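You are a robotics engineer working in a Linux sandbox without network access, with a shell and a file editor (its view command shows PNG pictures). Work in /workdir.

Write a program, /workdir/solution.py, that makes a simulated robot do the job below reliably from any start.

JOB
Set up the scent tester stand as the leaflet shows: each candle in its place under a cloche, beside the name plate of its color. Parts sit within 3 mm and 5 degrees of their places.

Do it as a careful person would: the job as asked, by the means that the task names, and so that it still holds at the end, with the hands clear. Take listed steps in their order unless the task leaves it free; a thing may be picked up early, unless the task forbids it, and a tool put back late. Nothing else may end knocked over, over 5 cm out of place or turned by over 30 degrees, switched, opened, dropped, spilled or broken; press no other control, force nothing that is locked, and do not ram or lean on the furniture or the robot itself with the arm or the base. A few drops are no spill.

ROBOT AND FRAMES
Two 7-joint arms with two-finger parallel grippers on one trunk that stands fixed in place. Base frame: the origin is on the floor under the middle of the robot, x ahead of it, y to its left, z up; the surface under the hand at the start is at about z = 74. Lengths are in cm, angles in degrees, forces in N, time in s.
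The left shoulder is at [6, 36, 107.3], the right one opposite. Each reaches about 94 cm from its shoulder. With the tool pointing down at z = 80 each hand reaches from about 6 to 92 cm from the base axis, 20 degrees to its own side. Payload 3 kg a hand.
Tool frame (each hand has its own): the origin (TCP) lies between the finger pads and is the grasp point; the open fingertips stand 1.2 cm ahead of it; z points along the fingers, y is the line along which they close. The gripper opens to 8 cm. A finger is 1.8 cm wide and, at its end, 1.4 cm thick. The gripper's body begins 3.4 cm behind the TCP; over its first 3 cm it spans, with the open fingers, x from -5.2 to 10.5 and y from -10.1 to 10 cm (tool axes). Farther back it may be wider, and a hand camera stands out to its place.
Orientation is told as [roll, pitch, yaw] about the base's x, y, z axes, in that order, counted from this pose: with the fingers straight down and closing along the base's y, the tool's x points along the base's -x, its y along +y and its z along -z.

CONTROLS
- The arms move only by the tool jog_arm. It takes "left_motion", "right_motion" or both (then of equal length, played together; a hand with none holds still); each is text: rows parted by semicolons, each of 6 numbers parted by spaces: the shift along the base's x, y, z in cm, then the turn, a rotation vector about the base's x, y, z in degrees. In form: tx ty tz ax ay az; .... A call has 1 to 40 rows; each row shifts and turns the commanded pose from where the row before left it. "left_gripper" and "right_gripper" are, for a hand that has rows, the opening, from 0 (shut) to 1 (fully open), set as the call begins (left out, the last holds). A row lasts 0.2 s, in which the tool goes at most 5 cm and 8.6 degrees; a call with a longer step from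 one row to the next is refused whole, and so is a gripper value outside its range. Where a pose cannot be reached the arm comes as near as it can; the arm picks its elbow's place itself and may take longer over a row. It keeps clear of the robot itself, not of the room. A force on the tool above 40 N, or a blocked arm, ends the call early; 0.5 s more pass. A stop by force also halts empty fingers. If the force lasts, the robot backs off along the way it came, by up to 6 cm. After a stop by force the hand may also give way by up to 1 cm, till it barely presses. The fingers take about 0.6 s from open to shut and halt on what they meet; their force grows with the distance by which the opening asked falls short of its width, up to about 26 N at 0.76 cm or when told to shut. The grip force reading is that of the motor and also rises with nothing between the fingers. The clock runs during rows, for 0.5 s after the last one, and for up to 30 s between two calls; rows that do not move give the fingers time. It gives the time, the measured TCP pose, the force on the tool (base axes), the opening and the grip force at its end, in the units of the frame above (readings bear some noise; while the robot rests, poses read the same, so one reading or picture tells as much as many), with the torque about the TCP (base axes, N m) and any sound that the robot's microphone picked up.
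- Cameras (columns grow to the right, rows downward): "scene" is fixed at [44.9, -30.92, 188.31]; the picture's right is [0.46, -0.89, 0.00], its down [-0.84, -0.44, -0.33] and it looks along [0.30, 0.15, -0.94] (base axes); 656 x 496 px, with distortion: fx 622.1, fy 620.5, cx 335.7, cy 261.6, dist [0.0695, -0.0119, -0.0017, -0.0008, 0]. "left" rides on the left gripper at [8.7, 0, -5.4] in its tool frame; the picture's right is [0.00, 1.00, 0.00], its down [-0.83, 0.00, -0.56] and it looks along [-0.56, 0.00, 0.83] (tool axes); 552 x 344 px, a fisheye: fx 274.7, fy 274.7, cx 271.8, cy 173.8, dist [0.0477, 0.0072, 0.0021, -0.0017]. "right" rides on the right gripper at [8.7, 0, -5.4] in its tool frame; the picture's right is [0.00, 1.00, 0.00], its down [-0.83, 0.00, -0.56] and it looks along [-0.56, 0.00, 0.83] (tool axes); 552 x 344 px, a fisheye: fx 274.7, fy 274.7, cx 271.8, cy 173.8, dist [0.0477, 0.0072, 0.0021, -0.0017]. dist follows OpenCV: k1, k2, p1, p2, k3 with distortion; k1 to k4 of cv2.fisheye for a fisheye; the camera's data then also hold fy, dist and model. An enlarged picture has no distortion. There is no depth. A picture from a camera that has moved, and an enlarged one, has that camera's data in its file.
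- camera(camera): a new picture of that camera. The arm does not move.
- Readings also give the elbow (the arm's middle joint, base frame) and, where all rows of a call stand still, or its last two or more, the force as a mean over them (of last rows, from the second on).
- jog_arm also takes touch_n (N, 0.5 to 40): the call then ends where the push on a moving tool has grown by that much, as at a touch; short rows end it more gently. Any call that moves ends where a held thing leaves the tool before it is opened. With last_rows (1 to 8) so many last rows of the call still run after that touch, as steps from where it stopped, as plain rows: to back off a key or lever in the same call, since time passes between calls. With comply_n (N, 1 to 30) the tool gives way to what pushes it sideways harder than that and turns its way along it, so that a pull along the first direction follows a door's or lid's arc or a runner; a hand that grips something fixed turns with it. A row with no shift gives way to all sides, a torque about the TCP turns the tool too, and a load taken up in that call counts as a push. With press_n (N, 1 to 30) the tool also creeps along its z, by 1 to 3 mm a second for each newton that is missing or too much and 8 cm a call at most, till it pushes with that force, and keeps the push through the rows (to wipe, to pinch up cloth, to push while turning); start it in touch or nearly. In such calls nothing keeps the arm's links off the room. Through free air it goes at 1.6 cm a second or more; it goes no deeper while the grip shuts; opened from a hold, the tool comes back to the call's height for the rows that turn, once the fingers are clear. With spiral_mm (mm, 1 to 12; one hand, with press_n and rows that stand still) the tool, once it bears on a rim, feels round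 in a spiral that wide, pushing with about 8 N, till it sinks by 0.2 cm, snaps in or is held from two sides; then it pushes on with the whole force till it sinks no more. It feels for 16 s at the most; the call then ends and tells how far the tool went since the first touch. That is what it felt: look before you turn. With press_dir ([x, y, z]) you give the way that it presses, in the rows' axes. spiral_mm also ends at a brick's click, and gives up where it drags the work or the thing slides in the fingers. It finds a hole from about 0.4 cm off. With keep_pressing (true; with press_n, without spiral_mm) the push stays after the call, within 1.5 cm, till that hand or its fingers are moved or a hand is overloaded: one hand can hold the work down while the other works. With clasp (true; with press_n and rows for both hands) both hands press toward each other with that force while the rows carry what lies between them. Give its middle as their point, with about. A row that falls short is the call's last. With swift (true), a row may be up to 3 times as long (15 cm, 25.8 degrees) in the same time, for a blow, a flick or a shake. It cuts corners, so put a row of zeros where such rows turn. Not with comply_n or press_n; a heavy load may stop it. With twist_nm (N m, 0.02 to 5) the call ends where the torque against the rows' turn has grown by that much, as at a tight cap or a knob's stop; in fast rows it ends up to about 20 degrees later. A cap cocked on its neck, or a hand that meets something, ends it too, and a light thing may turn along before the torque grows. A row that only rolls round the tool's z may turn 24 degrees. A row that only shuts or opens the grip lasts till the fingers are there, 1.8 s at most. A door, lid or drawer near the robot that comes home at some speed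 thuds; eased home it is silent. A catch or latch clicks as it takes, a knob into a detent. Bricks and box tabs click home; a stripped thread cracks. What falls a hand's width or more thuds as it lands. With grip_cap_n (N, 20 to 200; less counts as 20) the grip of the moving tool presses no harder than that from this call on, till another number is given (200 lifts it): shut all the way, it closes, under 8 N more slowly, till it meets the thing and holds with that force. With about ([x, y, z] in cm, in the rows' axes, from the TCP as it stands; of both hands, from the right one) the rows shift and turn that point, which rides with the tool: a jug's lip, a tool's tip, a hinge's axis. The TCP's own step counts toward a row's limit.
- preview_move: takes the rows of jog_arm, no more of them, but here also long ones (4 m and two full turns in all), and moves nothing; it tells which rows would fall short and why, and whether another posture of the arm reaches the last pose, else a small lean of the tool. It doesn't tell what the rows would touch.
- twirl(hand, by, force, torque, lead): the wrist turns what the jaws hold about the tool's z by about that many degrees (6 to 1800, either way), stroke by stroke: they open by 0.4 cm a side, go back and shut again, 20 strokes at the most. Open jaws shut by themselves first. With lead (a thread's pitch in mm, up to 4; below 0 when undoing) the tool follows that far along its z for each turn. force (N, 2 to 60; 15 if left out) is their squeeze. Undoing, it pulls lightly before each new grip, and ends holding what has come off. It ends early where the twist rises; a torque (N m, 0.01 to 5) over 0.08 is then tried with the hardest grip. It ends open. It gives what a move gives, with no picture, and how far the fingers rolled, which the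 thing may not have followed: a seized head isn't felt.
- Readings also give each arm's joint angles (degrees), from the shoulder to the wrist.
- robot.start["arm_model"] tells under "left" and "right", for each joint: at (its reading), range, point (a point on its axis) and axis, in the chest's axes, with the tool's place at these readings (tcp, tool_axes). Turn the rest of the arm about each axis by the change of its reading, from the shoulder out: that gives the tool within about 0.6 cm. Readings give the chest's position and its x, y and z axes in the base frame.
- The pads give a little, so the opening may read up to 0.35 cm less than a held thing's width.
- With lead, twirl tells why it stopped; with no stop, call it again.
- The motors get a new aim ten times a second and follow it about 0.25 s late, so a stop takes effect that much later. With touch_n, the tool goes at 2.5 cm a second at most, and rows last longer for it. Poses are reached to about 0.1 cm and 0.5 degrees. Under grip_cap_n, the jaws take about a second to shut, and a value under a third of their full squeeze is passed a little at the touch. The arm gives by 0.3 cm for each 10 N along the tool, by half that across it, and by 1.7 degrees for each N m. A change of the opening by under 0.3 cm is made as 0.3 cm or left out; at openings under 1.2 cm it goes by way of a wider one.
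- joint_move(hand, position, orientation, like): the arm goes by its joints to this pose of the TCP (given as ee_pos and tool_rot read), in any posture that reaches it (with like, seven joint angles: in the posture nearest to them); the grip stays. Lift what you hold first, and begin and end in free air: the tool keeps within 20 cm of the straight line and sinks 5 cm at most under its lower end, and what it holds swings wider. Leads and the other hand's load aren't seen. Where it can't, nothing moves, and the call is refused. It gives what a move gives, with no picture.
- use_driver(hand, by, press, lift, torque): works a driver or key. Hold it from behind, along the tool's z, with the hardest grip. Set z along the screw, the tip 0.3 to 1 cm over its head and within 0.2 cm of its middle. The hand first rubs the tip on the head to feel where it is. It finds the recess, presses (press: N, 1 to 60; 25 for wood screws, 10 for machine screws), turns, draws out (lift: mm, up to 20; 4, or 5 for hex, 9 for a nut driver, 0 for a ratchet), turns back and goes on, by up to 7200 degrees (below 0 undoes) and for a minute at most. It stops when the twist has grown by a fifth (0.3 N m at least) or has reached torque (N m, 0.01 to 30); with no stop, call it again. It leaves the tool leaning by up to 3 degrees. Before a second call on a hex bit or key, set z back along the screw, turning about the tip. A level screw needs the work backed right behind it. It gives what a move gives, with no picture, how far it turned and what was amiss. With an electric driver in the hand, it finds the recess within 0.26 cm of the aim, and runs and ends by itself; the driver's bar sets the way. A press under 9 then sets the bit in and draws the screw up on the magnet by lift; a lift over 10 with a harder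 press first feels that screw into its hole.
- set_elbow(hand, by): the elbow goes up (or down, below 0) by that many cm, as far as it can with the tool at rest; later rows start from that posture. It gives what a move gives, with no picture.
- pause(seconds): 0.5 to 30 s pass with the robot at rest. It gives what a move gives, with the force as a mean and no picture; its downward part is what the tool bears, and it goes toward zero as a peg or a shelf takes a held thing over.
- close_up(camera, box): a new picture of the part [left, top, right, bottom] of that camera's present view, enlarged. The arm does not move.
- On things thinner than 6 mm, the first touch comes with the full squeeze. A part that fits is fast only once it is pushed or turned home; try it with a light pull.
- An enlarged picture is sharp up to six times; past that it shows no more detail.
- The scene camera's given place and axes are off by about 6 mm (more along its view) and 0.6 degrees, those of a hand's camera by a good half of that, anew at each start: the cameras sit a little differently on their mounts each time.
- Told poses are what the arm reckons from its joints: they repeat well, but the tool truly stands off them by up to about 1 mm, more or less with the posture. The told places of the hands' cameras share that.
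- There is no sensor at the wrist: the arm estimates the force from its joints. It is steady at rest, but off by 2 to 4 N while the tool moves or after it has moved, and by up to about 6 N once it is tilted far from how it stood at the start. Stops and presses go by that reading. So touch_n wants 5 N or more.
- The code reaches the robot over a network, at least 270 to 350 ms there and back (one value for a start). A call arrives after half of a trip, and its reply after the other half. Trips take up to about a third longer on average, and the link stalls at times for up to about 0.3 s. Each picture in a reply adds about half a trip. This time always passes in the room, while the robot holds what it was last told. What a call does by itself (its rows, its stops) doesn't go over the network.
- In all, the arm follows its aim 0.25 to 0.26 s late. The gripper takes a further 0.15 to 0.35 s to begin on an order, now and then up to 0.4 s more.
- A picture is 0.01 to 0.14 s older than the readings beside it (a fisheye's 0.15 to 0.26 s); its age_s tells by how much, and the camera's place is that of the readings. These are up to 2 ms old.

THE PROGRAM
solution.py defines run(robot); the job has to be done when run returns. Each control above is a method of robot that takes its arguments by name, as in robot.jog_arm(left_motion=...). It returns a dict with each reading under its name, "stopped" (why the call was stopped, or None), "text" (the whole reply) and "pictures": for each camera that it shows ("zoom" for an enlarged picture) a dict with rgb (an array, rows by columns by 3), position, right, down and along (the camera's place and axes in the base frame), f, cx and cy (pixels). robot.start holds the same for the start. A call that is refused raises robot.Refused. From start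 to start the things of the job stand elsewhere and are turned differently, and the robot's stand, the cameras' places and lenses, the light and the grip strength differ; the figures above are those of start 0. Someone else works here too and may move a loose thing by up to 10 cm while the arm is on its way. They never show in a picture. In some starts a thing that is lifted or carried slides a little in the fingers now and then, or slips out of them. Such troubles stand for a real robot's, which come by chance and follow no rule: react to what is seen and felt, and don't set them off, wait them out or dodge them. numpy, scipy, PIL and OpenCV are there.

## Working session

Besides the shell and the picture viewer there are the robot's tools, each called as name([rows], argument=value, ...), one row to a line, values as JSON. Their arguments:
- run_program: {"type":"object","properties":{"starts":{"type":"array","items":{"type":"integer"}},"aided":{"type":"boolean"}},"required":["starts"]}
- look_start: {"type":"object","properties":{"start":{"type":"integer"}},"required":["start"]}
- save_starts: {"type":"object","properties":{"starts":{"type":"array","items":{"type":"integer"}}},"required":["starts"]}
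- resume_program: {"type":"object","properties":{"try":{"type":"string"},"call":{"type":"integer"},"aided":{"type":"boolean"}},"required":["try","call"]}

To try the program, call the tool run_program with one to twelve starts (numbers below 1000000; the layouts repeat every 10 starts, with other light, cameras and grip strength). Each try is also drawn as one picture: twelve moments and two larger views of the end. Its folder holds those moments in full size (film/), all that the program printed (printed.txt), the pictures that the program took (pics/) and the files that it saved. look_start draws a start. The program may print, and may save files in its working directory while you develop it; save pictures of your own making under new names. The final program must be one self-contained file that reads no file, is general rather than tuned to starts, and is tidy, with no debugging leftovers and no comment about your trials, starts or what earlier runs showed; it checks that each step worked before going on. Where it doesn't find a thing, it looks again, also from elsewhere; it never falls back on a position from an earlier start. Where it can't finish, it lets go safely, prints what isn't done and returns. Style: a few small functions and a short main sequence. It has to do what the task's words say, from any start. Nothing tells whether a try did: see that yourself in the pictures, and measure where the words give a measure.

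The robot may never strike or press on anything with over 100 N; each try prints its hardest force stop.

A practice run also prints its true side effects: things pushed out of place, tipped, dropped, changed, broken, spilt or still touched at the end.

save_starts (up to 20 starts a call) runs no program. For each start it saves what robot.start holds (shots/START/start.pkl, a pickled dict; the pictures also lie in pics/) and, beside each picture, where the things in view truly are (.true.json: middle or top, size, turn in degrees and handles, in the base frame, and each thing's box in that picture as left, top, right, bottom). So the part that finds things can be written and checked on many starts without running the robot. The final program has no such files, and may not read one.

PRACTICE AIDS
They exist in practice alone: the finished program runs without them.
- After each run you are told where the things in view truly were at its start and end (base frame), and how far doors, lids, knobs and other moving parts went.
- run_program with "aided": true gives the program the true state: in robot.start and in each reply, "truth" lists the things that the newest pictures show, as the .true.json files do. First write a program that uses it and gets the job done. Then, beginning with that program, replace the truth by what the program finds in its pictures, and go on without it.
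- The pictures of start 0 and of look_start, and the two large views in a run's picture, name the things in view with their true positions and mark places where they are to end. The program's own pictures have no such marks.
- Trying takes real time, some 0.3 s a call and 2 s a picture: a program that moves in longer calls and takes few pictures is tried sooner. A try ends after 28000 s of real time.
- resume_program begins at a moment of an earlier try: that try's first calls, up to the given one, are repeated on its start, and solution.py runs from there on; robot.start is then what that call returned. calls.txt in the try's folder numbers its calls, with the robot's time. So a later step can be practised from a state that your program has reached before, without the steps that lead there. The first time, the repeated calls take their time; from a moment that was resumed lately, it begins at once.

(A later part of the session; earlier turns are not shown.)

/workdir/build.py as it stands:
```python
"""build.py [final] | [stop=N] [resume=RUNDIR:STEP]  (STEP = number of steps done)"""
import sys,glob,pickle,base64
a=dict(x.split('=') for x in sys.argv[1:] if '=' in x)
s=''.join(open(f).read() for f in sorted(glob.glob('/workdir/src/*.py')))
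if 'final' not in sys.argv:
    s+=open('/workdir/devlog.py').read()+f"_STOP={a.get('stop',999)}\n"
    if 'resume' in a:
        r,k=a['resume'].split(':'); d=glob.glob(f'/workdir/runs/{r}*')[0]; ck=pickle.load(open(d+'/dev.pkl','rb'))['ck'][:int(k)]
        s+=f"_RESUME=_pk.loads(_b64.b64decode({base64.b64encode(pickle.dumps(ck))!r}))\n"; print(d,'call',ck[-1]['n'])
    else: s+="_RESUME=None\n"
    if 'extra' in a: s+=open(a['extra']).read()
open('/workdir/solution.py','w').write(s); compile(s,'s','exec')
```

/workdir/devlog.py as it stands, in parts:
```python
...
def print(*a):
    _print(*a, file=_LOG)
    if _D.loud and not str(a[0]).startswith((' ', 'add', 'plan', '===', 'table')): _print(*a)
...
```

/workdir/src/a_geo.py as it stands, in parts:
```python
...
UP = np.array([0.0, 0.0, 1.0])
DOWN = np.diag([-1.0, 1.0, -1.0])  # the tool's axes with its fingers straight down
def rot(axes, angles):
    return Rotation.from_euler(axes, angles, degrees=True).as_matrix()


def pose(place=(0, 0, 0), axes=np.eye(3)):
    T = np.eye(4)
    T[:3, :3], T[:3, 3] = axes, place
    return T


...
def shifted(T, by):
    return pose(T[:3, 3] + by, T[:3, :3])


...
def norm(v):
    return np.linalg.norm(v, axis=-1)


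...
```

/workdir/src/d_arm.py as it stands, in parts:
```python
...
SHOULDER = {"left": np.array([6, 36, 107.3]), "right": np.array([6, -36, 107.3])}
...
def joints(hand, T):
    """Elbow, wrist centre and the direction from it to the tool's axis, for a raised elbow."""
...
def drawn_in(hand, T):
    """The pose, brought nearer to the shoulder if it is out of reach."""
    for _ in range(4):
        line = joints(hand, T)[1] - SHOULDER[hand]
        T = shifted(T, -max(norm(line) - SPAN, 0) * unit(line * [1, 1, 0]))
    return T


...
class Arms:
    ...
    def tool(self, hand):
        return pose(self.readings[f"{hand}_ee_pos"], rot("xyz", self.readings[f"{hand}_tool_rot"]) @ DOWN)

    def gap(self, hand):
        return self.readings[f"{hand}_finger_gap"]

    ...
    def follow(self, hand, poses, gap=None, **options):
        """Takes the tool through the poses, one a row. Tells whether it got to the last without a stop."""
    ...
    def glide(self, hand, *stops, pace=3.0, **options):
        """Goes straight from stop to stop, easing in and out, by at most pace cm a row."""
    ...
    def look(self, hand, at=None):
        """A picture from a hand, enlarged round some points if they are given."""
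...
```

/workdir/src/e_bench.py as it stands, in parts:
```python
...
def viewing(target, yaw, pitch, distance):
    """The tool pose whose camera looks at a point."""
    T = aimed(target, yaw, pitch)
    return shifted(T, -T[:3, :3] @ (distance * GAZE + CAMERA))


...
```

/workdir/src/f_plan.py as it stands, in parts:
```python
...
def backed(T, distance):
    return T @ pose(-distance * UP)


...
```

View /workdir/tmp/a.png

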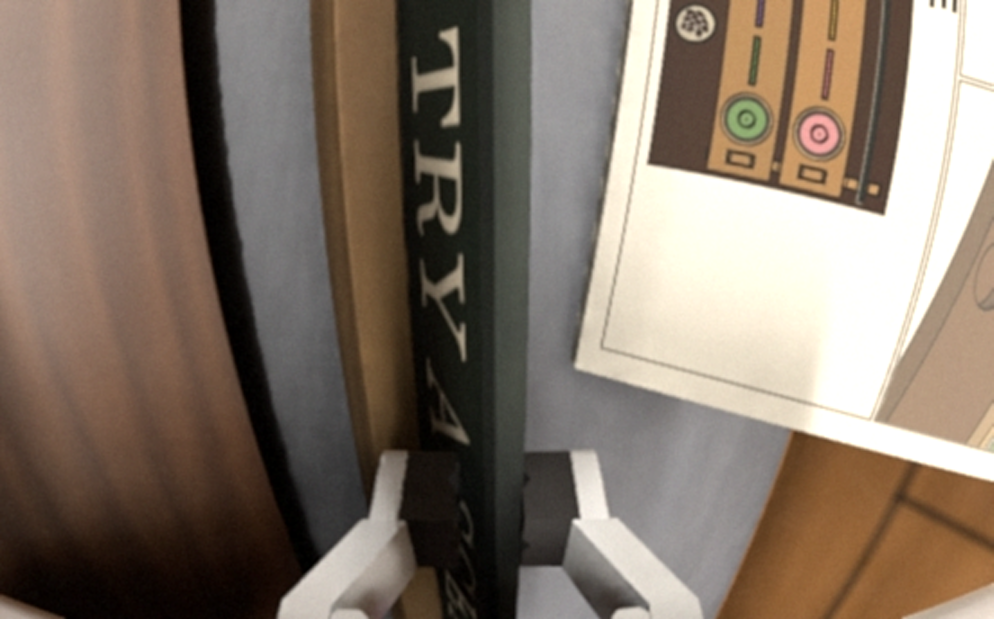

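```bash
cd /workdir; grep -H up runs/019*/printed.txt | cut -c1-140; ls runs/016_start100/pics; python - <<'EOF'
import cv2,glob,numpy as np
a=cv2.imread('/workdir/runs/016_start100/pics/070_right.png')
b=cv2.imread('/workdir/runs/016_start100/film/11_183s.png'); print(a.shape,b.shape)
im=cv2.resize(np.clip(a*1.6,0,255).astype(np.uint8),None,fx=1.8,fy=1.8,interpolation=cv2.INTER_CUBIC)
cv2.imwrite('/workdir/tmp/a.png',im)
EOF
```

```text
runs/019_start1/printed.txt:up [-0.03  2.52] [-3.1  2.8] 0.0 27.8 ([90.8, -9.0, 76.9], 0, 0.31)  the held thing left the tool;
runs/019_start101/printed.txt:up [-0.11  2.86] [-0.4 -4.2] 0.5 21.7 ([92.5, -8.9, 79.0], 39, 0.28) 
runs/019_start102/printed.txt:up [0.06 3.08] [-0.4  1.9] 0.0 6.6 ([90.9, -9.0, 76.9], 0, -0.14)  the held thing left the tool;
runs/019_start105/printed.txt:up [-0.23  2.53] [-1.1 -1. ] 0.0 32.3 ([90.9, -9.0, 76.9], 0, 0.12)  the held thing left the tool;
runs/019_start106/printed.txt:up [-0.05  3.  ] [ 1.2 -2.7] 0.54 21.2 ([92.1, -9.0, 79.6], 37, 0.92) 
runs/019_start111/printed.txt:up [-0.06  2.96] [-0.4  0. ] 0.0 30.4 ([90.9, -9.0, 76.9], 0, -0.12) : the held thing left the tool
runs/019_start12/printed.txt:up [-0.76  3.57] [0.4 0.7] 0.0 14.2 ([90.9, -9.0, 76.9], 0, -0.82)  the held thing left the tool;
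runs/019_start2/printed.txt:up [-0.3   3.39] [ 0.1 -3.3] 0.54 21.8 ([92.1, -8.9, 79.5], 39, 0.75) 
runs/019_start5/printed.txt:up [-0.05  2.94] [0.2 1.5] 0.0 26.1 ([95.3, -8.6, 74.3], 90, -5.2)  the held thing left the tool;
runs/019_start6/printed.txt:up [0.05 2.12] [-1.1  1.1] 0.0 17.0 ([91.0, -9.1, 76.9], 2, 0.31)  the held thing left the tool;
065_right.json
065_right.png
066_left.json
066_left.png
067_right.json
067_right.png
070_right.json
070_right.png
(344, 552, 3) (400, 640, 3)
```

View /workdir/tmp/a.png

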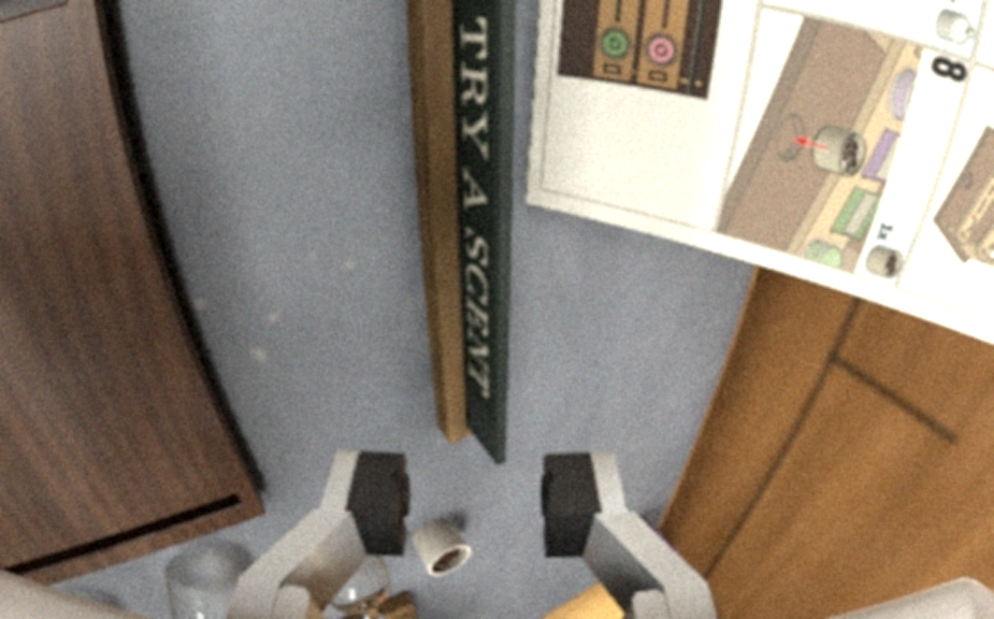

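```bash
cd /workdir; cat > exp2.py <<'EOF'

def run(robot):
    A=Arms(robot); h='right'; y0=-19
    p=np.array([90.9,y0-13.5,75.6])
    for yaw,pitch in ((60,20),(0,25)):
        T=drawn_in(h,viewing(p,yaw,pitch,19))
        A.glide(h,shifted(T,10*UP),T); A.look(h,p+2.5*np.r_[np.eye(3),-np.eye(3)])
EOF
python build.py extra=exp2.py
```

```text
(no output)
```

run_program(starts=[107], aided=true)

```text
start 107: the program ran to its end; ended at 12 s after 4 calls; force stops 0; side effects: none; picture: runs/021_start107/film.png
truly, at the start (base frame, cm): walnut stand base middle [74.7, -19.0, 74.8], turned -90.0 degrees; stepped side middle [75.4, -54.3, 83.5], turned -90.0 degrees; stepped side middle [75.4, -60.7, 83.5], turned -90.0 degrees; tester tier middle [74.4, 15.2, 74.6], turned 0.0 degrees; tester tier middle [74.6, 32.4, 74.6], turned -146.0 degrees; header board middle [90.9, -19.0, 76.9], turned -90.0 degrees; purple tester candle middle [64.8, 8.3, 75.2], turned -91.0 degrees; glass cloche middle [60.0, -38.5, 77.2], turned 99.0 degrees; purple name plate middle [79.3, 0.5, 76.6], turned -90.0 degrees; green tester candle middle [59.3, 6.4, 75.2], turned 176.0 degrees; glass cloche middle [59.9, -48.6, 77.2], turned -177.0 degrees; green name plate middle [84.5, 0.5, 76.6], turned -90.0 degrees; yellow tester candle middle [74.5, 3.7, 75.2], turned -107.0 degrees; glass cloche middle [81.7, -38.1, 77.2], turned -95.0 degrees; yellow name plate middle [79.3, 7.1, 76.6], turned -90.0 degrees; pink tester candle middle [62.2, -0.6, 75.2], turned -39.0 degrees
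truly, at the end (base frame, cm): walnut stand base middle [74.7, -19.0, 74.8], turned -90.0 degrees; stepped side middle [75.4, -54.3, 83.5], turned -90.0 degrees; stepped side middle [75.4, -60.7, 83.5], turned -90.0 degrees; tester tier middle [74.4, 15.2, 74.6], turned 0.0 degrees; tester tier middle [74.6, 32.4, 74.6], turned -146.0 degrees; header board middle [90.9, -19.0, 76.9], turned -90.0 degrees; purple tester candle middle [64.8, 8.3, 75.2], turned -91.0 degrees; glass cloche middle [60.0, -38.5, 77.2], turned 99.0 degrees; purple name plate middle [79.3, 0.5, 76.6], turned -90.0 degrees; green tester candle middle [59.3, 6.4, 75.2], turned 176.0 degrees; glass cloche middle [59.9, -48.6, 77.2], turned -177.0 degrees; green name plate middle [84.5, 0.5, 76.6], turned -90.0 degrees; yellow tester candle middle [74.5, 3.7, 75.2], turned -107.0 degrees; glass cloche middle [81.7, -38.1, 77.2], turned -95.0 degrees; yellow name plate middle [79.3, 7.1, 76.6], turned -90.0 degrees; pink tester candle middle [62.2, -0.6, 75.2], turned -39.0 degrees
```

```bash
cd /workdir; python - <<'EOF'
import cv2,glob,numpy as np
f=sorted(glob.glob('/workdir/runs/021_start107/pics/*zoom.png')); print(f)
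ims=[cv2.resize(np.clip(cv2.imread(x)*1.6,0,255).astype(np.uint8),(500,500)) for x in f]
cv2.imwrite('/workdir/tmp/a.png',np.hstack(ims))
EOF
```

```text
['/workdir/runs/021_start107/pics/003_zoom.png', '/workdir/runs/021_start107/pics/006_zoom.png']
```

View /workdir/tmp/a.png

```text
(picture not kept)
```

```bash
cd /workdir
cat > exph.py <<'EOF'

def run(robot):
    A=Arms(robot); h='right'; tr=robot.start['truth']; tr=tr['things'] if isinstance(tr,dict) else tr
    y0=[t for t in tr if 'header' in t['name']][0]['centre'][1]
    rng=np.random.default_rng(int(robot.start['pictures']['scene']['rgb'].sum()))
    roll,dz,push,cap,lift=10,1.9,-0.05,20,rng.choice([.7,.9,1.1])
    for t in np.arange(15,45,.5):
        R=rot('y',-t)@rot('x',roll)@rot('z',-90)@DOWN; g=.6*np.cos(np.radians(t))+dz*np.sin(np.radians(t)); Y=rot('y',-t)
        corner=min([1.2*R[:,2]+s*.9*R[:,0] for s in(-1,1)],key=lambda c:c[2])
        T=pose(np.array([90.6+push,y0-.5,79.2-dz])-corner+g/2*Y[:,0],R)
        if norm(joints(h,T)[1]-SHOULDER[h])<71.65: break
    print(' var',y0,t,roll,dz,push,cap,lift)
    def show(tag):
        r=robot.camera(camera=h); q=r['truth']; q=q['things'] if isinstance(q,dict) else q; q=[x for x in q if 'header' in x['name']]
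        print(' ',tag,(A.tool(h)[:3,3]-T[:3,3]).round(2)[[0,2]],np.array(A.readings[h+'_contact_force'])[[0,2]],A.gap(h),A.readings[h+'_gripper_force'],q and (q[0]['centre'],q[0]['tilt'],q[0]['foot_top_z'],round(float(2.3-((A.tool(h)[:3,3]+corner)-q[0]['centre'])@Y[:,2]),2)),(A.readings['stopped'] or '')[30:60])
    def step(dx,dzz,n,tag=''):
        P=A.tool(h); A.follow(h,[shifted(P,np.array([dx,0,dzz])*(s+1)/n) for s in range(n)]); show(tag)
    A.glide(h,shifted(backed(T,12),12*UP),backed(T,4),gap=g+.9,grip_cap_n=int(cap)); A.glide(h,T,pace=.5); A.follow(h,[A.tool(h)],0); show('shut')
    step(0,lift,2,'lift'); step(-.6,0.05,2,'r1'); step(-.6,0.1,2,'r2'); step(-.6,0.2,2,'r3'); step(-1.5,2.6,4,'up')
EOF
python build.py extra=exph.py
cat > hl.sh <<'EOF'
for d in /workdir/runs/$1*; do echo $(basename $d); grep -v '#' $d/log.txt | sed -e 's/  */ /g' -e 's/\[ /[/g' -e 's/ \]/]/g' -e 's/, /,/g' | cut -c1-120; done
EOF
```

```text
(no output)
```

run_program(starts=[121,122,125,126], aided=true)

```text
start 121: the program ran to its end; ended at 25 s after 14 calls; force stops 1, the hardest at 43 N; side effects: none; picture: runs/022_start121/film.png
truly, at the start (base frame, cm): walnut stand base middle [75.7, -10.0, 74.8], turned -89.0 degrees; stepped side middle [75.4, -44.3, 83.5], turned -90.0 degrees; stepped side middle [75.4, -50.7, 83.5], turned -90.0 degrees; tester tier middle [72.4, 25.2, 74.6], turned 2.0 degrees; tester tier middle [81.9, 43.3, 74.6], turned 32.0 degrees; header board middle [90.9, -9.0, 76.9], turned -90.0 degrees; purple tester candle middle [74.9, 17.1, 75.2], turned -79.0 degrees; glass cloche middle [59.2, -27.6, 77.2], turned 176.0 degrees; purple name plate middle [79.3, 10.5, 76.6], turned -90.0 degrees; green tester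 candle middle [69.0, 17.4, 75.2], turned -178.0 degrees; glass cloche middle [62.8, -35.5, 77.2], turned -49.0 degrees; green name plate middle [84.5, 10.5, 76.6], turned -90.0 degrees; yellow tester candle middle [71.1, 8.6, 75.2], turned -44.0 degrees; glass cloche middle [85.9, -30.6, 77.2], turned -108.0 degrees; yellow name plate middle [79.3, 17.1, 76.6], turned -90.0 degrees; pink tester candle middle [60.1, 7.6, 75.2], turned 98.0 degrees
truly, at the end (base frame, cm): walnut stand base middle [75.7, -10.0, 74.8], turned -89.0 degrees; stepped side middle [75.4, -44.3, 83.5], turned -90.0 degrees; stepped side middle [75.4, -50.7, 83.5], turned -90.0 degrees; tester tier middle [72.4, 25.2, 74.6], turned 2.0 degrees; tester tier middle [81.9, 43.3, 74.6], turned 32.0 degrees; header board middle [90.8, -9.1, 76.9], turned -90.0 degrees; purple tester candle middle [74.9, 17.1, 75.2], turned -79.0 degrees; glass cloche middle [59.2, -27.6, 77.2], turned 176.0 degrees; purple name plate middle [79.3, 10.5, 76.6], turned -90.0 degrees; green tester candle middle [69.0, 17.4, 75.2], turned -178.0 degrees; glass cloche middle [62.8, -35.5, 77.2], turned -49.0 degrees; green name plate middle [84.5, 10.5, 76.6], turned -90.0 degrees; yellow tester candle middle [71.1, 8.6, 75.2], turned -44.0 degrees; glass cloche middle [85.9, -30.6, 77.2], turned -108.0 degrees; yellow name plate middle [79.3, 17.1, 76.6], turned -90.0 degrees; pink tester candle middle [60.1, 7.6, 75.2], turned 98.0 degrees

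start 122: the program ran to its end; ended at 23 s after 14 calls; force stops 0; side effects: none; picture: runs/022_start122/film.png
truly, at the start (base frame, cm): walnut stand base middle [75.5, -9.4, 74.8], turned -85.0 degrees; stepped side middle [75.4, -44.3, 83.5], turned -90.0 degrees; stepped side middle [75.4, -50.7, 83.5], turned -90.0 degrees; tester tier middle [76.5, 25.4, 74.6], turned 3.0 degrees; tester tier middle [75.3, 40.9, 74.6], turned 29.0 degrees; header board middle [90.9, -9.0, 76.9], turned -90.0 degrees; purple tester candle middle [73.4, 15.4, 75.2], turned -103.0 degrees; glass cloche middle [59.0, -25.2, 77.2], turned 2.0 degrees; purple name plate middle [79.3, 10.5, 76.6], turned -90.0 degrees; green tester candle middle [62.7, 14.9, 75.2], turned -103.0 degrees; glass cloche middle [61.7, -37.4, 77.2], turned 156.0 degrees; green name plate middle [84.5, 10.5, 76.6], turned -90.0 degrees; yellow tester candle middle [72.1, 9.4, 75.2], turned 7.0 degrees; glass cloche middle [86.5, -28.9, 77.2], turned -87.0 degrees; yellow name plate middle [79.3, 17.1, 76.6], turned -90.0 degrees; pink tester candle middle [56.5, 7.8, 75.2], turned 91.0 degrees
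truly, at the end (base frame, cm): walnut stand base middle [75.5, -9.4, 74.8], turned -85.0 degrees; stepped side middle [75.4, -44.3, 83.5], turned -90.0 degrees; stepped side middle [75.4, -50.7, 83.5], turned -90.0 degrees; tester tier middle [76.5, 25.4, 74.6], turned 3.0 degrees; tester tier middle [75.3, 40.9, 74.6], turned 29.0 degrees; header board middle [88.8, -9.1, 76.1], turned -90.0 degrees; purple tester candle middle [73.4, 15.4, 75.2], turned -103.0 degrees; glass cloche middle [59.0, -25.2, 77.2], turned 2.0 degrees; purple name plate middle [79.3, 10.5, 76.6], turned -90.0 degrees; green tester candle middle [62.7, 14.9, 75.2], turned -103.0 degrees; glass cloche middle [61.7, -37.4, 77.2], turned 156.0 degrees; green name plate middle [84.5, 10.5, 76.6], turned -90.0 degrees; yellow tester candle middle [72.1, 9.4, 75.2], turned 7.0 degrees; glass cloche middle [86.5, -28.9, 77.2], turned -87.0 degrees; yellow name plate middle [79.3, 17.1, 76.6], turned -90.0 degrees; pink tester candle middle [56.5, 7.8, 75.2], turned 91.0 degrees

start 125: the program ran to its end; ended at 24 s after 14 calls; force stops 0; side effects: none; picture: runs/022_start125/film.png
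truly, at the start (base frame, cm): walnut stand base middle [74.7, -9.0, 74.8], turned -90.0 degrees; stepped side middle [75.4, -44.3, 83.5], turned -90.0 degrees; stepped side middle [75.4, -50.7, 83.5], turned -90.0 degrees; tester tier middle [76.9, 25.6, 74.6], turned 4.0 degrees; tester tier middle [73.1, 40.1, 74.6], turned -171.0 degrees; header board middle [90.9, -9.0, 76.9], turned -90.0 degrees; purple tester candle middle [72.3, 16.6, 75.2], turned -81.0 degrees; glass cloche middle [64.0, -28.8, 77.2], turned -178.0 degrees; purple name plate middle [79.3, 10.5, 76.6], turned -90.0 degrees; green tester candle middle [61.5, 17.3, 75.2], turned -78.0 degrees; glass cloche middle [61.0, -41.0, 77.2], turned 119.0 degrees; green name plate middle [84.5, 10.5, 76.6], turned -90.0 degrees; yellow tester candle middle [70.9, 8.6, 75.2], turned -88.0 degrees; glass cloche middle [73.1, -28.0, 77.2], turned 40.0 degrees; yellow name plate middle [79.3, 17.1, 76.6], turned -90.0 degrees; pink tester candle middle [62.9, 10.2, 75.2], turned -36.0 degrees
truly, at the end (base frame, cm): walnut stand base middle [74.7, -9.0, 74.8], turned -90.0 degrees; stepped side middle [75.4, -44.3, 83.5], turned -90.0 degrees; stepped side middle [75.4, -50.7, 83.5], turned -90.0 degrees; tester tier middle [76.9, 25.6, 74.6], turned 4.0 degrees; tester tier middle [73.1, 40.1, 74.6], turned -171.0 degrees; header board middle [90.9, -9.1, 76.9], turned -90.0 degrees; purple tester candle middle [72.3, 16.6, 75.2], turned -81.0 degrees; glass cloche middle [64.0, -28.8, 77.2], turned -178.0 degrees; purple name plate middle [79.3, 10.5, 76.6], turned -90.0 degrees; green tester candle middle [61.5, 17.3, 75.2], turned -78.0 degrees; glass cloche middle [61.0, -41.0, 77.2],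 turned 119.0 degrees; green name plate middle [84.5, 10.5, 76.6], turned -90.0 degrees; yellow tester candle middle [70.9, 8.6, 75.2], turned -88.0 degrees; glass cloche middle [73.1, -28.0, 77.2], turned 40.0 degrees; yellow name plate middle [79.3, 17.1, 76.6], turned -90.0 degrees; pink tester candle middle [62.9, 10.2, 75.2], turned -36.0 degrees

start 126: the program ran to its end; ended at 30 s after 15 calls; force stops 0; side effects: bar header is still touched; picture: runs/022_start126/film.png
truly, at the start (base frame, cm): walnut stand base middle [74.7, -9.0, 74.8], turned -90.0 degrees; stepped side middle [75.4, -44.3, 83.5], turned -90.0 degrees; stepped side middle [75.4, -50.7, 83.5], turned -90.0 degrees; tester tier middle [81.1, 28.5, 74.6], turned -2.0 degrees; tester tier middle [82.2, 44.5, 74.6], turned 153.0 degrees; header board middle [90.9, -9.0, 76.9], turned -90.0 degrees; purple tester candle middle [70.7, 17.4, 75.2], turned 72.0 degrees; glass cloche middle [59.1, -23.8, 77.2], turned -102.0 degrees; purple name plate middle [79.3, 10.5, 76.6], turned -90.0 degrees; green tester candle middle [61.3, 19.2, 75.2], turned -44.0 degrees; glass cloche middle [66.9, -35.4, 77.2], turned -83.0 degrees; green name plate middle [84.5, 10.5, 76.6], turned -90.0 degrees; yellow tester candle middle [65.4, 8.9, 75.2], turned 177.0 degrees; glass cloche middle [78.2, -27.5, 77.2], turned 176.0 degrees; yellow name plate middle [79.3, 17.1, 76.6], turned -90.0 degrees; pink tester candle middle [59.4, 1.1, 75.2], turned 32.0 degrees
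truly, at the end (base frame, cm): walnut stand base middle [74.7, -9.0, 74.8], turned -90.0 degrees; stepped side middle [75.4, -44.3, 83.5], turned -90.0 degrees; stepped side middle [75.4, -50.7, 83.5], turned -90.0 degrees; tester tier middle [81.1, 28.5, 74.6], turned -2.0 degrees; tester tier middle [82.2, 44.5, 74.6], turned 153.0 degrees; header board middle [88.5, -9.0, 80.7], turned -91.0 degrees; purple tester candle middle [70.7, 17.4, 75.2], turned 72.0 degrees; glass cloche middle [59.1, -23.8, 77.2], turned -102.0 degrees; purple name plate middle [79.3, 10.5, 76.6], turned -90.0 degrees; green tester candle middle [61.3, 19.2, 75.2], turned -44.0 degrees; glass cloche middle [66.9, -35.4, 77.2], turned -83.0 degrees; green name plate middle [84.5, 10.5, 76.6], turned -90.0 degrees; yellow tester candle middle [65.4, 8.9, 75.2], turned 177.0 degrees; glass cloche middle [78.2, -27.5, 77.2], turned 176.0 degrees; yellow name plate middle [79.3, 17.1, 76.6], turned -90.0 degrees; pink tester candle middle [59.4, 1.1, 75.2], turned 32.0 degrees
```

```bash
cd /workdir; sh hl.sh 022
```

```text
022_start121
 var -9.0 33.5 10 1.9 -0.05 20 0.7
 shut [-0.17 0.1] [-5.9 0.6] 1.25 20.0 ([90.8,-9.0,76.9],5,[74.6,79.2],1.66) 
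 lift [-0.26 0.43] [-4.3 -4.8] 1.16 16.2 ([90.8,-9.0,77.1],5,[74.7,79.4],1.5) 
 r1 [-0.51 0.85] [8.8 -3.5] 0.96 19.3 ([90.6,-9.0,77.2],7,[74.7,79.7],1.2) 
 r2 [-0.6 1.03] [27.1 -4.1] 0.92 16.9 ([90.6,-9.0,77.2],8,[74.7,79.8],1.0) 
 r3 [-0.84 1.35] [0. 1.3] 0.33 0.0 ([91.0,-9.1,76.9],4,[74.6,79.2],0.13) the force on the tool passed 
 up [-2.34 3.84] [1.5 -1.2] 0.0 26.9 ([90.8,-9.1,76.9],0,[74.6,79.2],-2.66) 
022_start122
 var -9.0 33.5 10 1.9 -0.05 20 1.1
 shut [-0.14 -0.01] [-9.7 0.7] 1.31 18.9 ([90.8,-9.0,76.9],5,[74.6,79.2],1.76) 
 lift [-0.24 0.88] [-9.1 -1.5] 1.16 14.7 ([90.8,-9.0,77.5],4,[74.9,80.1],1.47) 
 r1 [-0.61 0.98] [-0.1 -1.8] 1.0 23.4 ([90.5,-9.0,77.6],9,[74.9,80.3],1.43) 
 r2 [-0.75 1.35] [17.7 -3.] 0.92 23.5 ([90.5,-9.1,77.8],10,[74.9,80.6],1.21) 
 r3 [-0.92 1.68] [34.4 -4.] 0.88 22.8 ([90.4,-9.1,78.1],12,[75.0,81.2],1.15) 
 up [-2.92 3.23] [-1.5 -1.] 0.0 1.6 ([88.8,-9.1,76.1],94,[75.6,76.5],-2.04) the held thing left the tool;
022_start125
 var -9.0 33.5 10 1.9 -0.05 20 0.7
 shut [-0.24 0.1] [-10. 1.4] 1.24 20.8 ([90.7,-9.0,76.9],6,[74.6,79.2],1.67) 
 lift [-0.29 0.17] [-1.9 -9.6] 1.2 18.8 ([90.7,-9.0,76.9],6,[74.6,79.2],1.59) 
 r1 [-0.67 0.86] [1. -0.1] 0.92 20.2 ([90.6,-9.0,77.3],10,[74.9,79.6],1.19) 
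 r2 [-0.73 1.01] [24.7 -3.4] 0.9 18.8 ([90.6,-9.0,77.3],10,[75.0,79.6],1.03) 
 r3 [-1.88 1.1] [-0.7 -1.] 0.0 33.5 ([90.9,-9.1,76.9],0,[74.6,79.2],-0.18) the held thing left the tool;
 up [-3.42 3.69] [-1.5 -0.6] 0.0 33.9 ([90.9,-9.1,76.9],0,[74.6,79.2],-3.19) 
022_start126
 var -9.0 33.5 10 1.9 -0.05 20 1.1
 shut [-0.19 0.01] [-4. -0.9] 1.27 18.4 ([90.7,-9.0,76.9],5,[74.6,79.2],1.77) 
 lift [-0.18 1.03] [-4.8 -2.5] 1.08 18.4 ([90.8,-9.0,77.6],4,[75.2,79.9],1.46) 
 r1 [-0.8 1.09] [-4. -2.2] 0.87 18.1 ([90.5,-9.0,77.6],12,[75.2,79.9],1.23) 
 r2 [-1.18 1.28] [3.2 -2.2] 0.78 17.6 ([90.2,-9.0,77.7],17,[75.2,80.2],1.11) 
 r3 [-1.87 1.39] [2. -3.1] 0.59 17.3 ([89.9,-9.0,77.9],27,[75.3,80.5],0.97) 
 up [-3.37 4.17] [1.5 -1.9] 0.56 17.5 ([88.5,-9.0,80.7],32,[78.3,83.1],0.93) 
```

```bash
cd /workdir
python - <<'EOF'
s=open('/workdir/exph.py').read()
s=s.replace("roll,dz,push,cap,lift=10,1.9,-0.05,20,rng.choice([.7,.9,1.1])","roll,dz,push,cap,lift,oy=23,1.9,-0.05,200,1.2,rng.choice([-.3,.3])")
s=s.replace("y0-.5,","y0+oy,").replace("cap,lift)\n","cap,lift,oy)\n").replace("step(0,lift,2,'lift')","step(0.2,lift,2,'lift')")
s=s.replace("step(-.6,0.05,2,'r1'); step(-.6,0.1,2,'r2'); step(-.6,0.2,2,'r3'); step(-1.5,2.6,4,'up')","step(-1.1,0.1,2,'r1')\n    if A.gap(h)<.85: step(-.8,0.2,2,'r2'); step(-1.5,2.6,4,'up')")
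open('/workdir/exph.py','w').write(s)
EOF
python build.py extra=exph.py
```

```text
(no output)
```

run_program(starts=[131,132,135,136,141,142], aided=true)

```text
start 131: the program ran to its end; ended at 20 s after 12 calls; force stops 0; side effects: bar header is still touched; picture: runs/023_start131/film.png
truly, at the start (base frame, cm): walnut stand base middle [75.7, -10.0, 74.8], turned -89.0 degrees; stepped side middle [75.4, -44.3, 83.5], turned -90.0 degrees; stepped side middle [75.4, -50.7, 83.5], turned -90.0 degrees; tester tier middle [72.4, 25.2, 74.6], turned 2.0 degrees; tester tier middle [81.9, 43.3, 74.6], turned 32.0 degrees; header board middle [90.9, -9.0, 76.9], turned -90.0 degrees; purple tester candle middle [74.9, 17.1, 75.2], turned -79.0 degrees; glass cloche middle [59.2, -27.6, 77.2], turned 176.0 degrees; purple name plate middle [79.3, 10.5, 76.6], turned -90.0 degrees; green tester candle middle [69.0, 17.4, 75.2], turned -178.0 degrees; glass cloche middle [62.8, -35.5, 77.2], turned -49.0 degrees; green name plate middle [84.5, 10.5, 76.6], turned -90.0 degrees; yellow tester candle middle [71.1, 8.6, 75.2], turned -44.0 degrees; glass cloche middle [85.9, -30.6, 77.2], turned -108.0 degrees; yellow name plate middle [79.3, 17.1, 76.6], turned -90.0 degrees; pink tester candle middle [60.1, 7.6, 75.2], turned 98.0 degrees
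truly, at the end (base frame, cm): walnut stand base middle [75.7, -10.0, 74.8], turned -89.0 degrees; stepped side middle [75.4, -44.3, 83.5], turned -90.0 degrees; stepped side middle [75.4, -50.7, 83.5], turned -90.0 degrees; tester tier middle [72.4, 25.2, 74.6], turned 2.0 degrees; tester tier middle [81.9, 43.3, 74.6], turned 32.0 degrees; header board middle [89.0, -9.1, 80.6], turned -90.0 degrees; purple tester candle middle [74.9, 17.1, 75.2], turned -79.0 degrees; glass cloche middle [59.2, -27.6, 77.2], turned 176.0 degrees; purple name plate middle [79.3, 10.5, 76.6], turned -90.0 degrees; green tester candle middle [69.0, 17.4, 75.2], turned -178.0 degrees; glass cloche middle [62.8, -35.5, 77.2], turned -49.0 degrees; green name plate middle [84.5, 10.5, 76.6], turned -90.0 degrees; yellow tester candle middle [71.1, 8.6, 75.2], turned -44.0 degrees; glass cloche middle [85.9, -30.6, 77.2], turned -108.0 degrees; yellow name plate middle [79.3, 17.1, 76.6], turned -90.0 degrees; pink tester candle middle [60.1, 7.6, 75.2], turned 98.0 degrees

start 132: the program ran to its end; ended at 22 s after 12 calls; force stops 0; side effects: none; picture: runs/023_start132/film.png
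truly, at the start (base frame, cm): walnut stand base middle [75.5, -9.4, 74.8], turned -85.0 degrees; stepped side middle [75.4, -44.3, 83.5], turned -90.0 degrees; stepped side middle [75.4, -50.7, 83.5], turned -90.0 degrees; tester tier middle [76.5, 25.4, 74.6], turned 3.0 degrees; tester tier middle [75.3, 40.9, 74.6], turned 29.0 degrees; header board middle [90.9, -9.0, 76.9], turned -90.0 degrees; purple tester candle middle [73.4, 15.4, 75.2], turned -103.0 degrees; glass cloche middle [59.0, -25.2, 77.2], turned 2.0 degrees; purple name plate middle [79.3, 10.5, 76.6], turned -90.0 degrees; green tester candle middle [62.7, 14.9, 75.2], turned -103.0 degrees; glass cloche middle [61.7, -37.4, 77.2], turned 156.0 degrees; green name plate middle [84.5, 10.5, 76.6], turned -90.0 degrees; yellow tester candle middle [72.1, 9.4, 75.2], turned 7.0 degrees; glass cloche middle [86.5, -28.9, 77.2], turned -87.0 degrees; yellow name plate middle [79.3, 17.1, 76.6], turned -90.0 degrees; pink tester candle middle [56.5, 7.8, 75.2], turned 91.0 degrees
truly, at the end (base frame, cm): walnut stand base middle [75.5, -9.4, 74.8], turned -85.0 degrees; stepped side middle [75.4, -44.3, 83.5], turned -90.0 degrees; stepped side middle [75.4, -50.7, 83.5], turned -90.0 degrees; tester tier middle [76.5, 25.4, 74.6], turned 3.0 degrees; tester tier middle [75.3, 40.9, 74.6], turned 29.0 degrees; header board middle [90.9, -9.0, 76.9], turned -90.0 degrees; purple tester candle middle [73.4, 15.4, 75.2], turned -103.0 degrees; glass cloche middle [59.0, -25.2, 77.2], turned 2.0 degrees; purple name plate middle [79.3, 10.5, 76.6], turned -90.0 degrees; green tester candle middle [62.7, 14.9, 75.2], turned -103.0 degrees; glass cloche middle [61.7, -37.4, 77.2], turned 156.0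 degrees; green name plate middle [84.5, 10.5, 76.6], turned -90.0 degrees; yellow tester candle middle [72.1, 9.4, 75.2], turned 7.0 degrees; glass cloche middle [86.5, -28.9, 77.2], turned -87.0 degrees; yellow name plate middle [79.3, 17.1, 76.6], turned -90.0 degrees; pink tester candle middle [56.5, 7.8, 75.2], turned 91.0 degrees

start 135: the program ran to its end; ended at 25 s after 13 calls; force stops 0; side effects: none; picture: runs/023_start135/film.png
truly, at the start (base frame, cm): walnut stand base middle [74.7, -9.0, 74.8], turned -90.0 degrees; stepped side middle [75.4, -44.3, 83.5], turned -90.0 degrees; stepped side middle [75.4, -50.7, 83.5], turned -90.0 degrees; tester tier middle [76.9, 25.6, 74.6], turned 4.0 degrees; tester tier middle [73.1, 40.1, 74.6], turned -171.0 degrees; header board middle [90.9, -9.0, 76.9], turned -90.0 degrees; purple tester candle middle [72.3, 16.6, 75.2], turned -81.0 degrees; glass cloche middle [64.0, -28.8, 77.2], turned -178.0 degrees; purple name plate middle [79.3, 10.5, 76.6], turned -90.0 degrees; green tester candle middle [61.5, 17.3, 75.2], turned -78.0 degrees; glass cloche middle [61.0, -41.0, 77.2], turned 119.0 degrees; green name plate middle [84.5, 10.5, 76.6], turned -90.0 degrees; yellow tester candle middle [70.9, 8.6, 75.2], turned -88.0 degrees; glass cloche middle [73.1, -28.0, 77.2], turned 40.0 degrees; yellow name plate middle [79.3, 17.1, 76.6], turned -90.0 degrees; pink tester candle middle [62.9, 10.2, 75.2], turned -36.0 degrees
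truly, at the end (base frame, cm): walnut stand base middle [74.7, -9.0, 74.8], turned -90.0 degrees; stepped side middle [75.4, -44.3, 83.5], turned -90.0 degrees; stepped side middle [75.4, -50.7, 83.5], turned -90.0 degrees; tester tier middle [76.9, 25.6, 74.6], turned 4.0 degrees; tester tier middle [73.1, 40.1, 74.6], turned -171.0 degrees; header board middle [90.9, -9.0, 76.9], turned -90.0 degrees; purple tester candle middle [72.3, 16.6, 75.2], turned -81.0 degrees; glass cloche middle [64.0, -28.8, 77.2], turned -178.0 degrees; purple name plate middle [79.3, 10.5, 76.6], turned -90.0 degrees; green tester candle middle [61.5, 17.3, 75.2], turned -78.0 degrees; glass cloche middle [61.0, -41.0, 77.2], turned 119.0 degrees; green name plate middle [84.5, 10.5, 76.6], turned -90.0 degrees; yellow tester candle middle [70.9, 8.6, 75.2], turned -88.0 degrees; glass cloche middle [73.1, -28.0, 77.2], turned 40.0 degrees; yellow name plate middle [79.3, 17.1, 76.6], turned -90.0 degrees; pink tester candle middle [62.9, 10.2, 75.2], turned -36.0 degrees

start 136: the program ran to its end; ended at 23 s after 13 calls; force stops 0; side effects: none; picture: runs/023_start136/film.png
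truly, at the start (base frame, cm): walnut stand base middle [74.7, -9.0, 74.8], turned -90.0 degrees; stepped side middle [75.4, -44.3, 83.5], turned -90.0 degrees; stepped side middle [75.4, -50.7, 83.5], turned -90.0 degrees; tester tier middle [81.1, 28.5, 74.6], turned -2.0 degrees; tester tier middle [82.2, 44.5, 74.6], turned 153.0 degrees; header board middle [90.9, -9.0, 76.9], turned -90.0 degrees; purple tester candle middle [70.7, 17.4, 75.2], turned 72.0 degrees; glass cloche middle [59.1, -23.8, 77.2], turned -102.0 degrees; purple name plate middle [79.3, 10.5, 76.6], turned -90.0 degrees; green tester candle middle [61.3, 19.2, 75.2], turned -44.0 degrees; glass cloche middle [66.9, -35.4, 77.2], turned -83.0 degrees; green name plate middle [84.5, 10.5, 76.6], turned -90.0 degrees; yellow tester candle middle [65.4, 8.9, 75.2], turned 177.0 degrees; glass cloche middle [78.2, -27.5, 77.2], turned 176.0 degrees; yellow name plate middle [79.3, 17.1, 76.6], turned -90.0 degrees; pink tester candle middle [59.4, 1.1, 75.2], turned 32.0 degrees
truly, at the end (base frame, cm): walnut stand base middle [74.7, -9.0, 74.8], turned -90.0 degrees; stepped side middle [75.4, -44.3, 83.5], turned -90.0 degrees; stepped side middle [75.4, -50.7, 83.5], turned -90.0 degrees; tester tier middle [81.1, 28.5, 74.6], turned -2.0 degrees; tester tier middle [82.2, 44.5, 74.6], turned 153.0 degrees; header board middle [90.9, -9.0, 76.9], turned -90.0 degrees; purple tester candle middle [70.7, 17.4, 75.2], turned 72.0 degrees; glass cloche middle [59.1, -23.8, 77.2], turned -102.0 degrees; purple name plate middle [79.3, 10.5, 76.6], turned -90.0 degrees; green tester candle middle [61.3, 19.2, 75.2], turned -44.0 degrees; glass cloche middle [66.9, -35.4, 77.2], turned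 -83.0 degrees; green name plate middle [84.5, 10.5, 76.6], turned -90.0 degrees; yellow tester candle middle [65.4, 8.9, 75.2], turned 177.0 degrees; glass cloche middle [78.2, -27.5, 77.2], turned 176.0 degrees; yellow name plate middle [79.3, 17.1, 76.6], turned -90.0 degrees; pink tester candle middle [59.4, 1.1, 75.2], turned 32.0 degrees

start 141: the program ran to its end; ended at 20 s after 12 calls; force stops 0; side effects: none; picture: runs/023_start141/film.png
truly, at the start (base frame, cm): walnut stand base middle [75.7, -10.0, 74.8], turned -89.0 degrees; stepped side middle [75.4, -44.3, 83.5], turned -90.0 degrees; stepped side middle [75.4, -50.7, 83.5], turned -90.0 degrees; tester tier middle [72.4, 25.2, 74.6], turned 2.0 degrees; tester tier middle [81.9, 43.3, 74.6], turned 32.0 degrees; header board middle [90.9, -9.0, 76.9], turned -90.0 degrees; purple tester candle middle [74.9, 17.1, 75.2], turned -79.0 degrees; glass cloche middle [59.2, -27.6, 77.2], turned 176.0 degrees; purple name plate middle [79.3, 10.5, 76.6], turned -90.0 degrees; green tester candle middle [69.0, 17.4, 75.2], turned -178.0 degrees; glass cloche middle [62.8, -35.5, 77.2], turned -49.0 degrees; green name plate middle [84.5, 10.5, 76.6], turned -90.0 degrees; yellow tester candle middle [71.1, 8.6, 75.2], turned -44.0 degrees; glass cloche middle [85.9, -30.6, 77.2], turned -108.0 degrees; yellow name plate middle [79.3, 17.1, 76.6], turned -90.0 degrees; pink tester candle middle [60.1, 7.6, 75.2], turned 98.0 degrees
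truly, at the end (base frame, cm): walnut stand base middle [75.7, -10.0, 74.8], turned -89.0 degrees; stepped side middle [75.4, -44.3, 83.5], turned -90.0 degrees; stepped side middle [75.4, -50.7, 83.5], turned -90.0 degrees; tester tier middle [72.4, 25.2, 74.6], turned 2.0 degrees; tester tier middle [81.9, 43.3, 74.6], turned 32.0 degrees; header board middle [90.9, -9.0, 76.9], turned -90.0 degrees; purple tester candle middle [74.9, 17.1, 75.2], turned -79.0 degrees; glass cloche middle [59.2, -27.6, 77.2], turned 176.0 degrees; purple name plate middle [79.3, 10.5, 76.6], turned -90.0 degrees; green tester candle middle [69.0, 17.4, 75.2], turned -178.0 degrees; glass cloche middle [62.8, -35.5, 77.2], turned -49.0 degrees; green name plate middle [84.5, 10.5, 76.6], turned -90.0 degrees; yellow tester candle middle [71.1, 8.6, 75.2], turned -44.0 degrees; glass cloche middle [85.9, -30.6, 77.2], turned -108.0 degrees; yellow name plate middle [79.3, 17.1, 76.6], turned -90.0 degrees; pink tester candle middle [60.1, 7.6, 75.2], turned 98.0 degrees

start 142: the program ran to its end; ended at 21 s after 12 calls; force stops 1, the hardest at 40 N; side effects: none; picture: runs/023_start142/film.png
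truly, at the start (base frame, cm): walnut stand base middle [75.5, -9.4, 74.8], turned -85.0 degrees; stepped side middle [75.4, -44.3, 83.5], turned -90.0 degrees; stepped side middle [75.4, -50.7, 83.5], turned -90.0 degrees; tester tier middle [76.5, 25.4, 74.6], turned 3.0 degrees; tester tier middle [75.3, 40.9, 74.6], turned 29.0 degrees; header board middle [90.9, -9.0, 76.9], turned -90.0 degrees; purple tester candle middle [73.4, 15.4, 75.2], turned -103.0 degrees; glass cloche middle [59.0, -25.2, 77.2], turned 2.0 degrees; purple name plate middle [79.3, 10.5, 76.6], turned -90.0 degrees; green tester candle middle [62.7, 14.9, 75.2], turned -103.0 degrees; glass cloche middle [61.7, -37.4, 77.2], turned 156.0 degrees; green name plate middle [84.5, 10.5, 76.6], turned -90.0 degrees; yellow tester candle middle [72.1, 9.4, 75.2], turned 7.0 degrees; glass cloche middle [86.5, -28.9, 77.2], turned -87.0 degrees; yellow name plate middle [79.3, 17.1, 76.6], turned -90.0 degrees; pink tester candle middle [56.5, 7.8, 75.2], turned 91.0 degrees
truly, at the end (base frame, cm): walnut stand base middle [75.5, -9.4, 74.8], turned -85.0 degrees; stepped side middle [75.4, -44.3, 83.5], turned -90.0 degrees; stepped side middle [75.4, -50.7, 83.5], turned -90.0 degrees; tester tier middle [76.5, 25.4, 74.6], turned 3.0 degrees; tester tier middle [75.3, 40.9, 74.6], turned 29.0 degrees; header board middle [90.9, -9.0, 76.9], turned -90.0 degrees; purple tester candle middle [73.4, 15.4, 75.2], turned -103.0 degrees; glass cloche middle [59.0, -25.2, 77.2], turned 2.0 degrees; purple name plate middle [79.3, 10.5, 76.6], turned -90.0 degrees; green tester candle middle [62.7, 14.9, 75.2], turned -103.0 degrees; glass cloche middle [61.7, -37.4, 77.2], turned 156.0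 degrees; green name plate middle [84.5, 10.5, 76.6], turned -90.0 degrees; yellow tester candle middle [72.1, 9.4, 75.2], turned 7.0 degrees; glass cloche middle [86.5, -28.9, 77.2], turned -87.0 degrees; yellow name plate middle [79.3, 17.1, 76.6], turned -90.0 degrees; pink tester candle middle [56.5, 7.8, 75.2], turned 91.0 degrees
```

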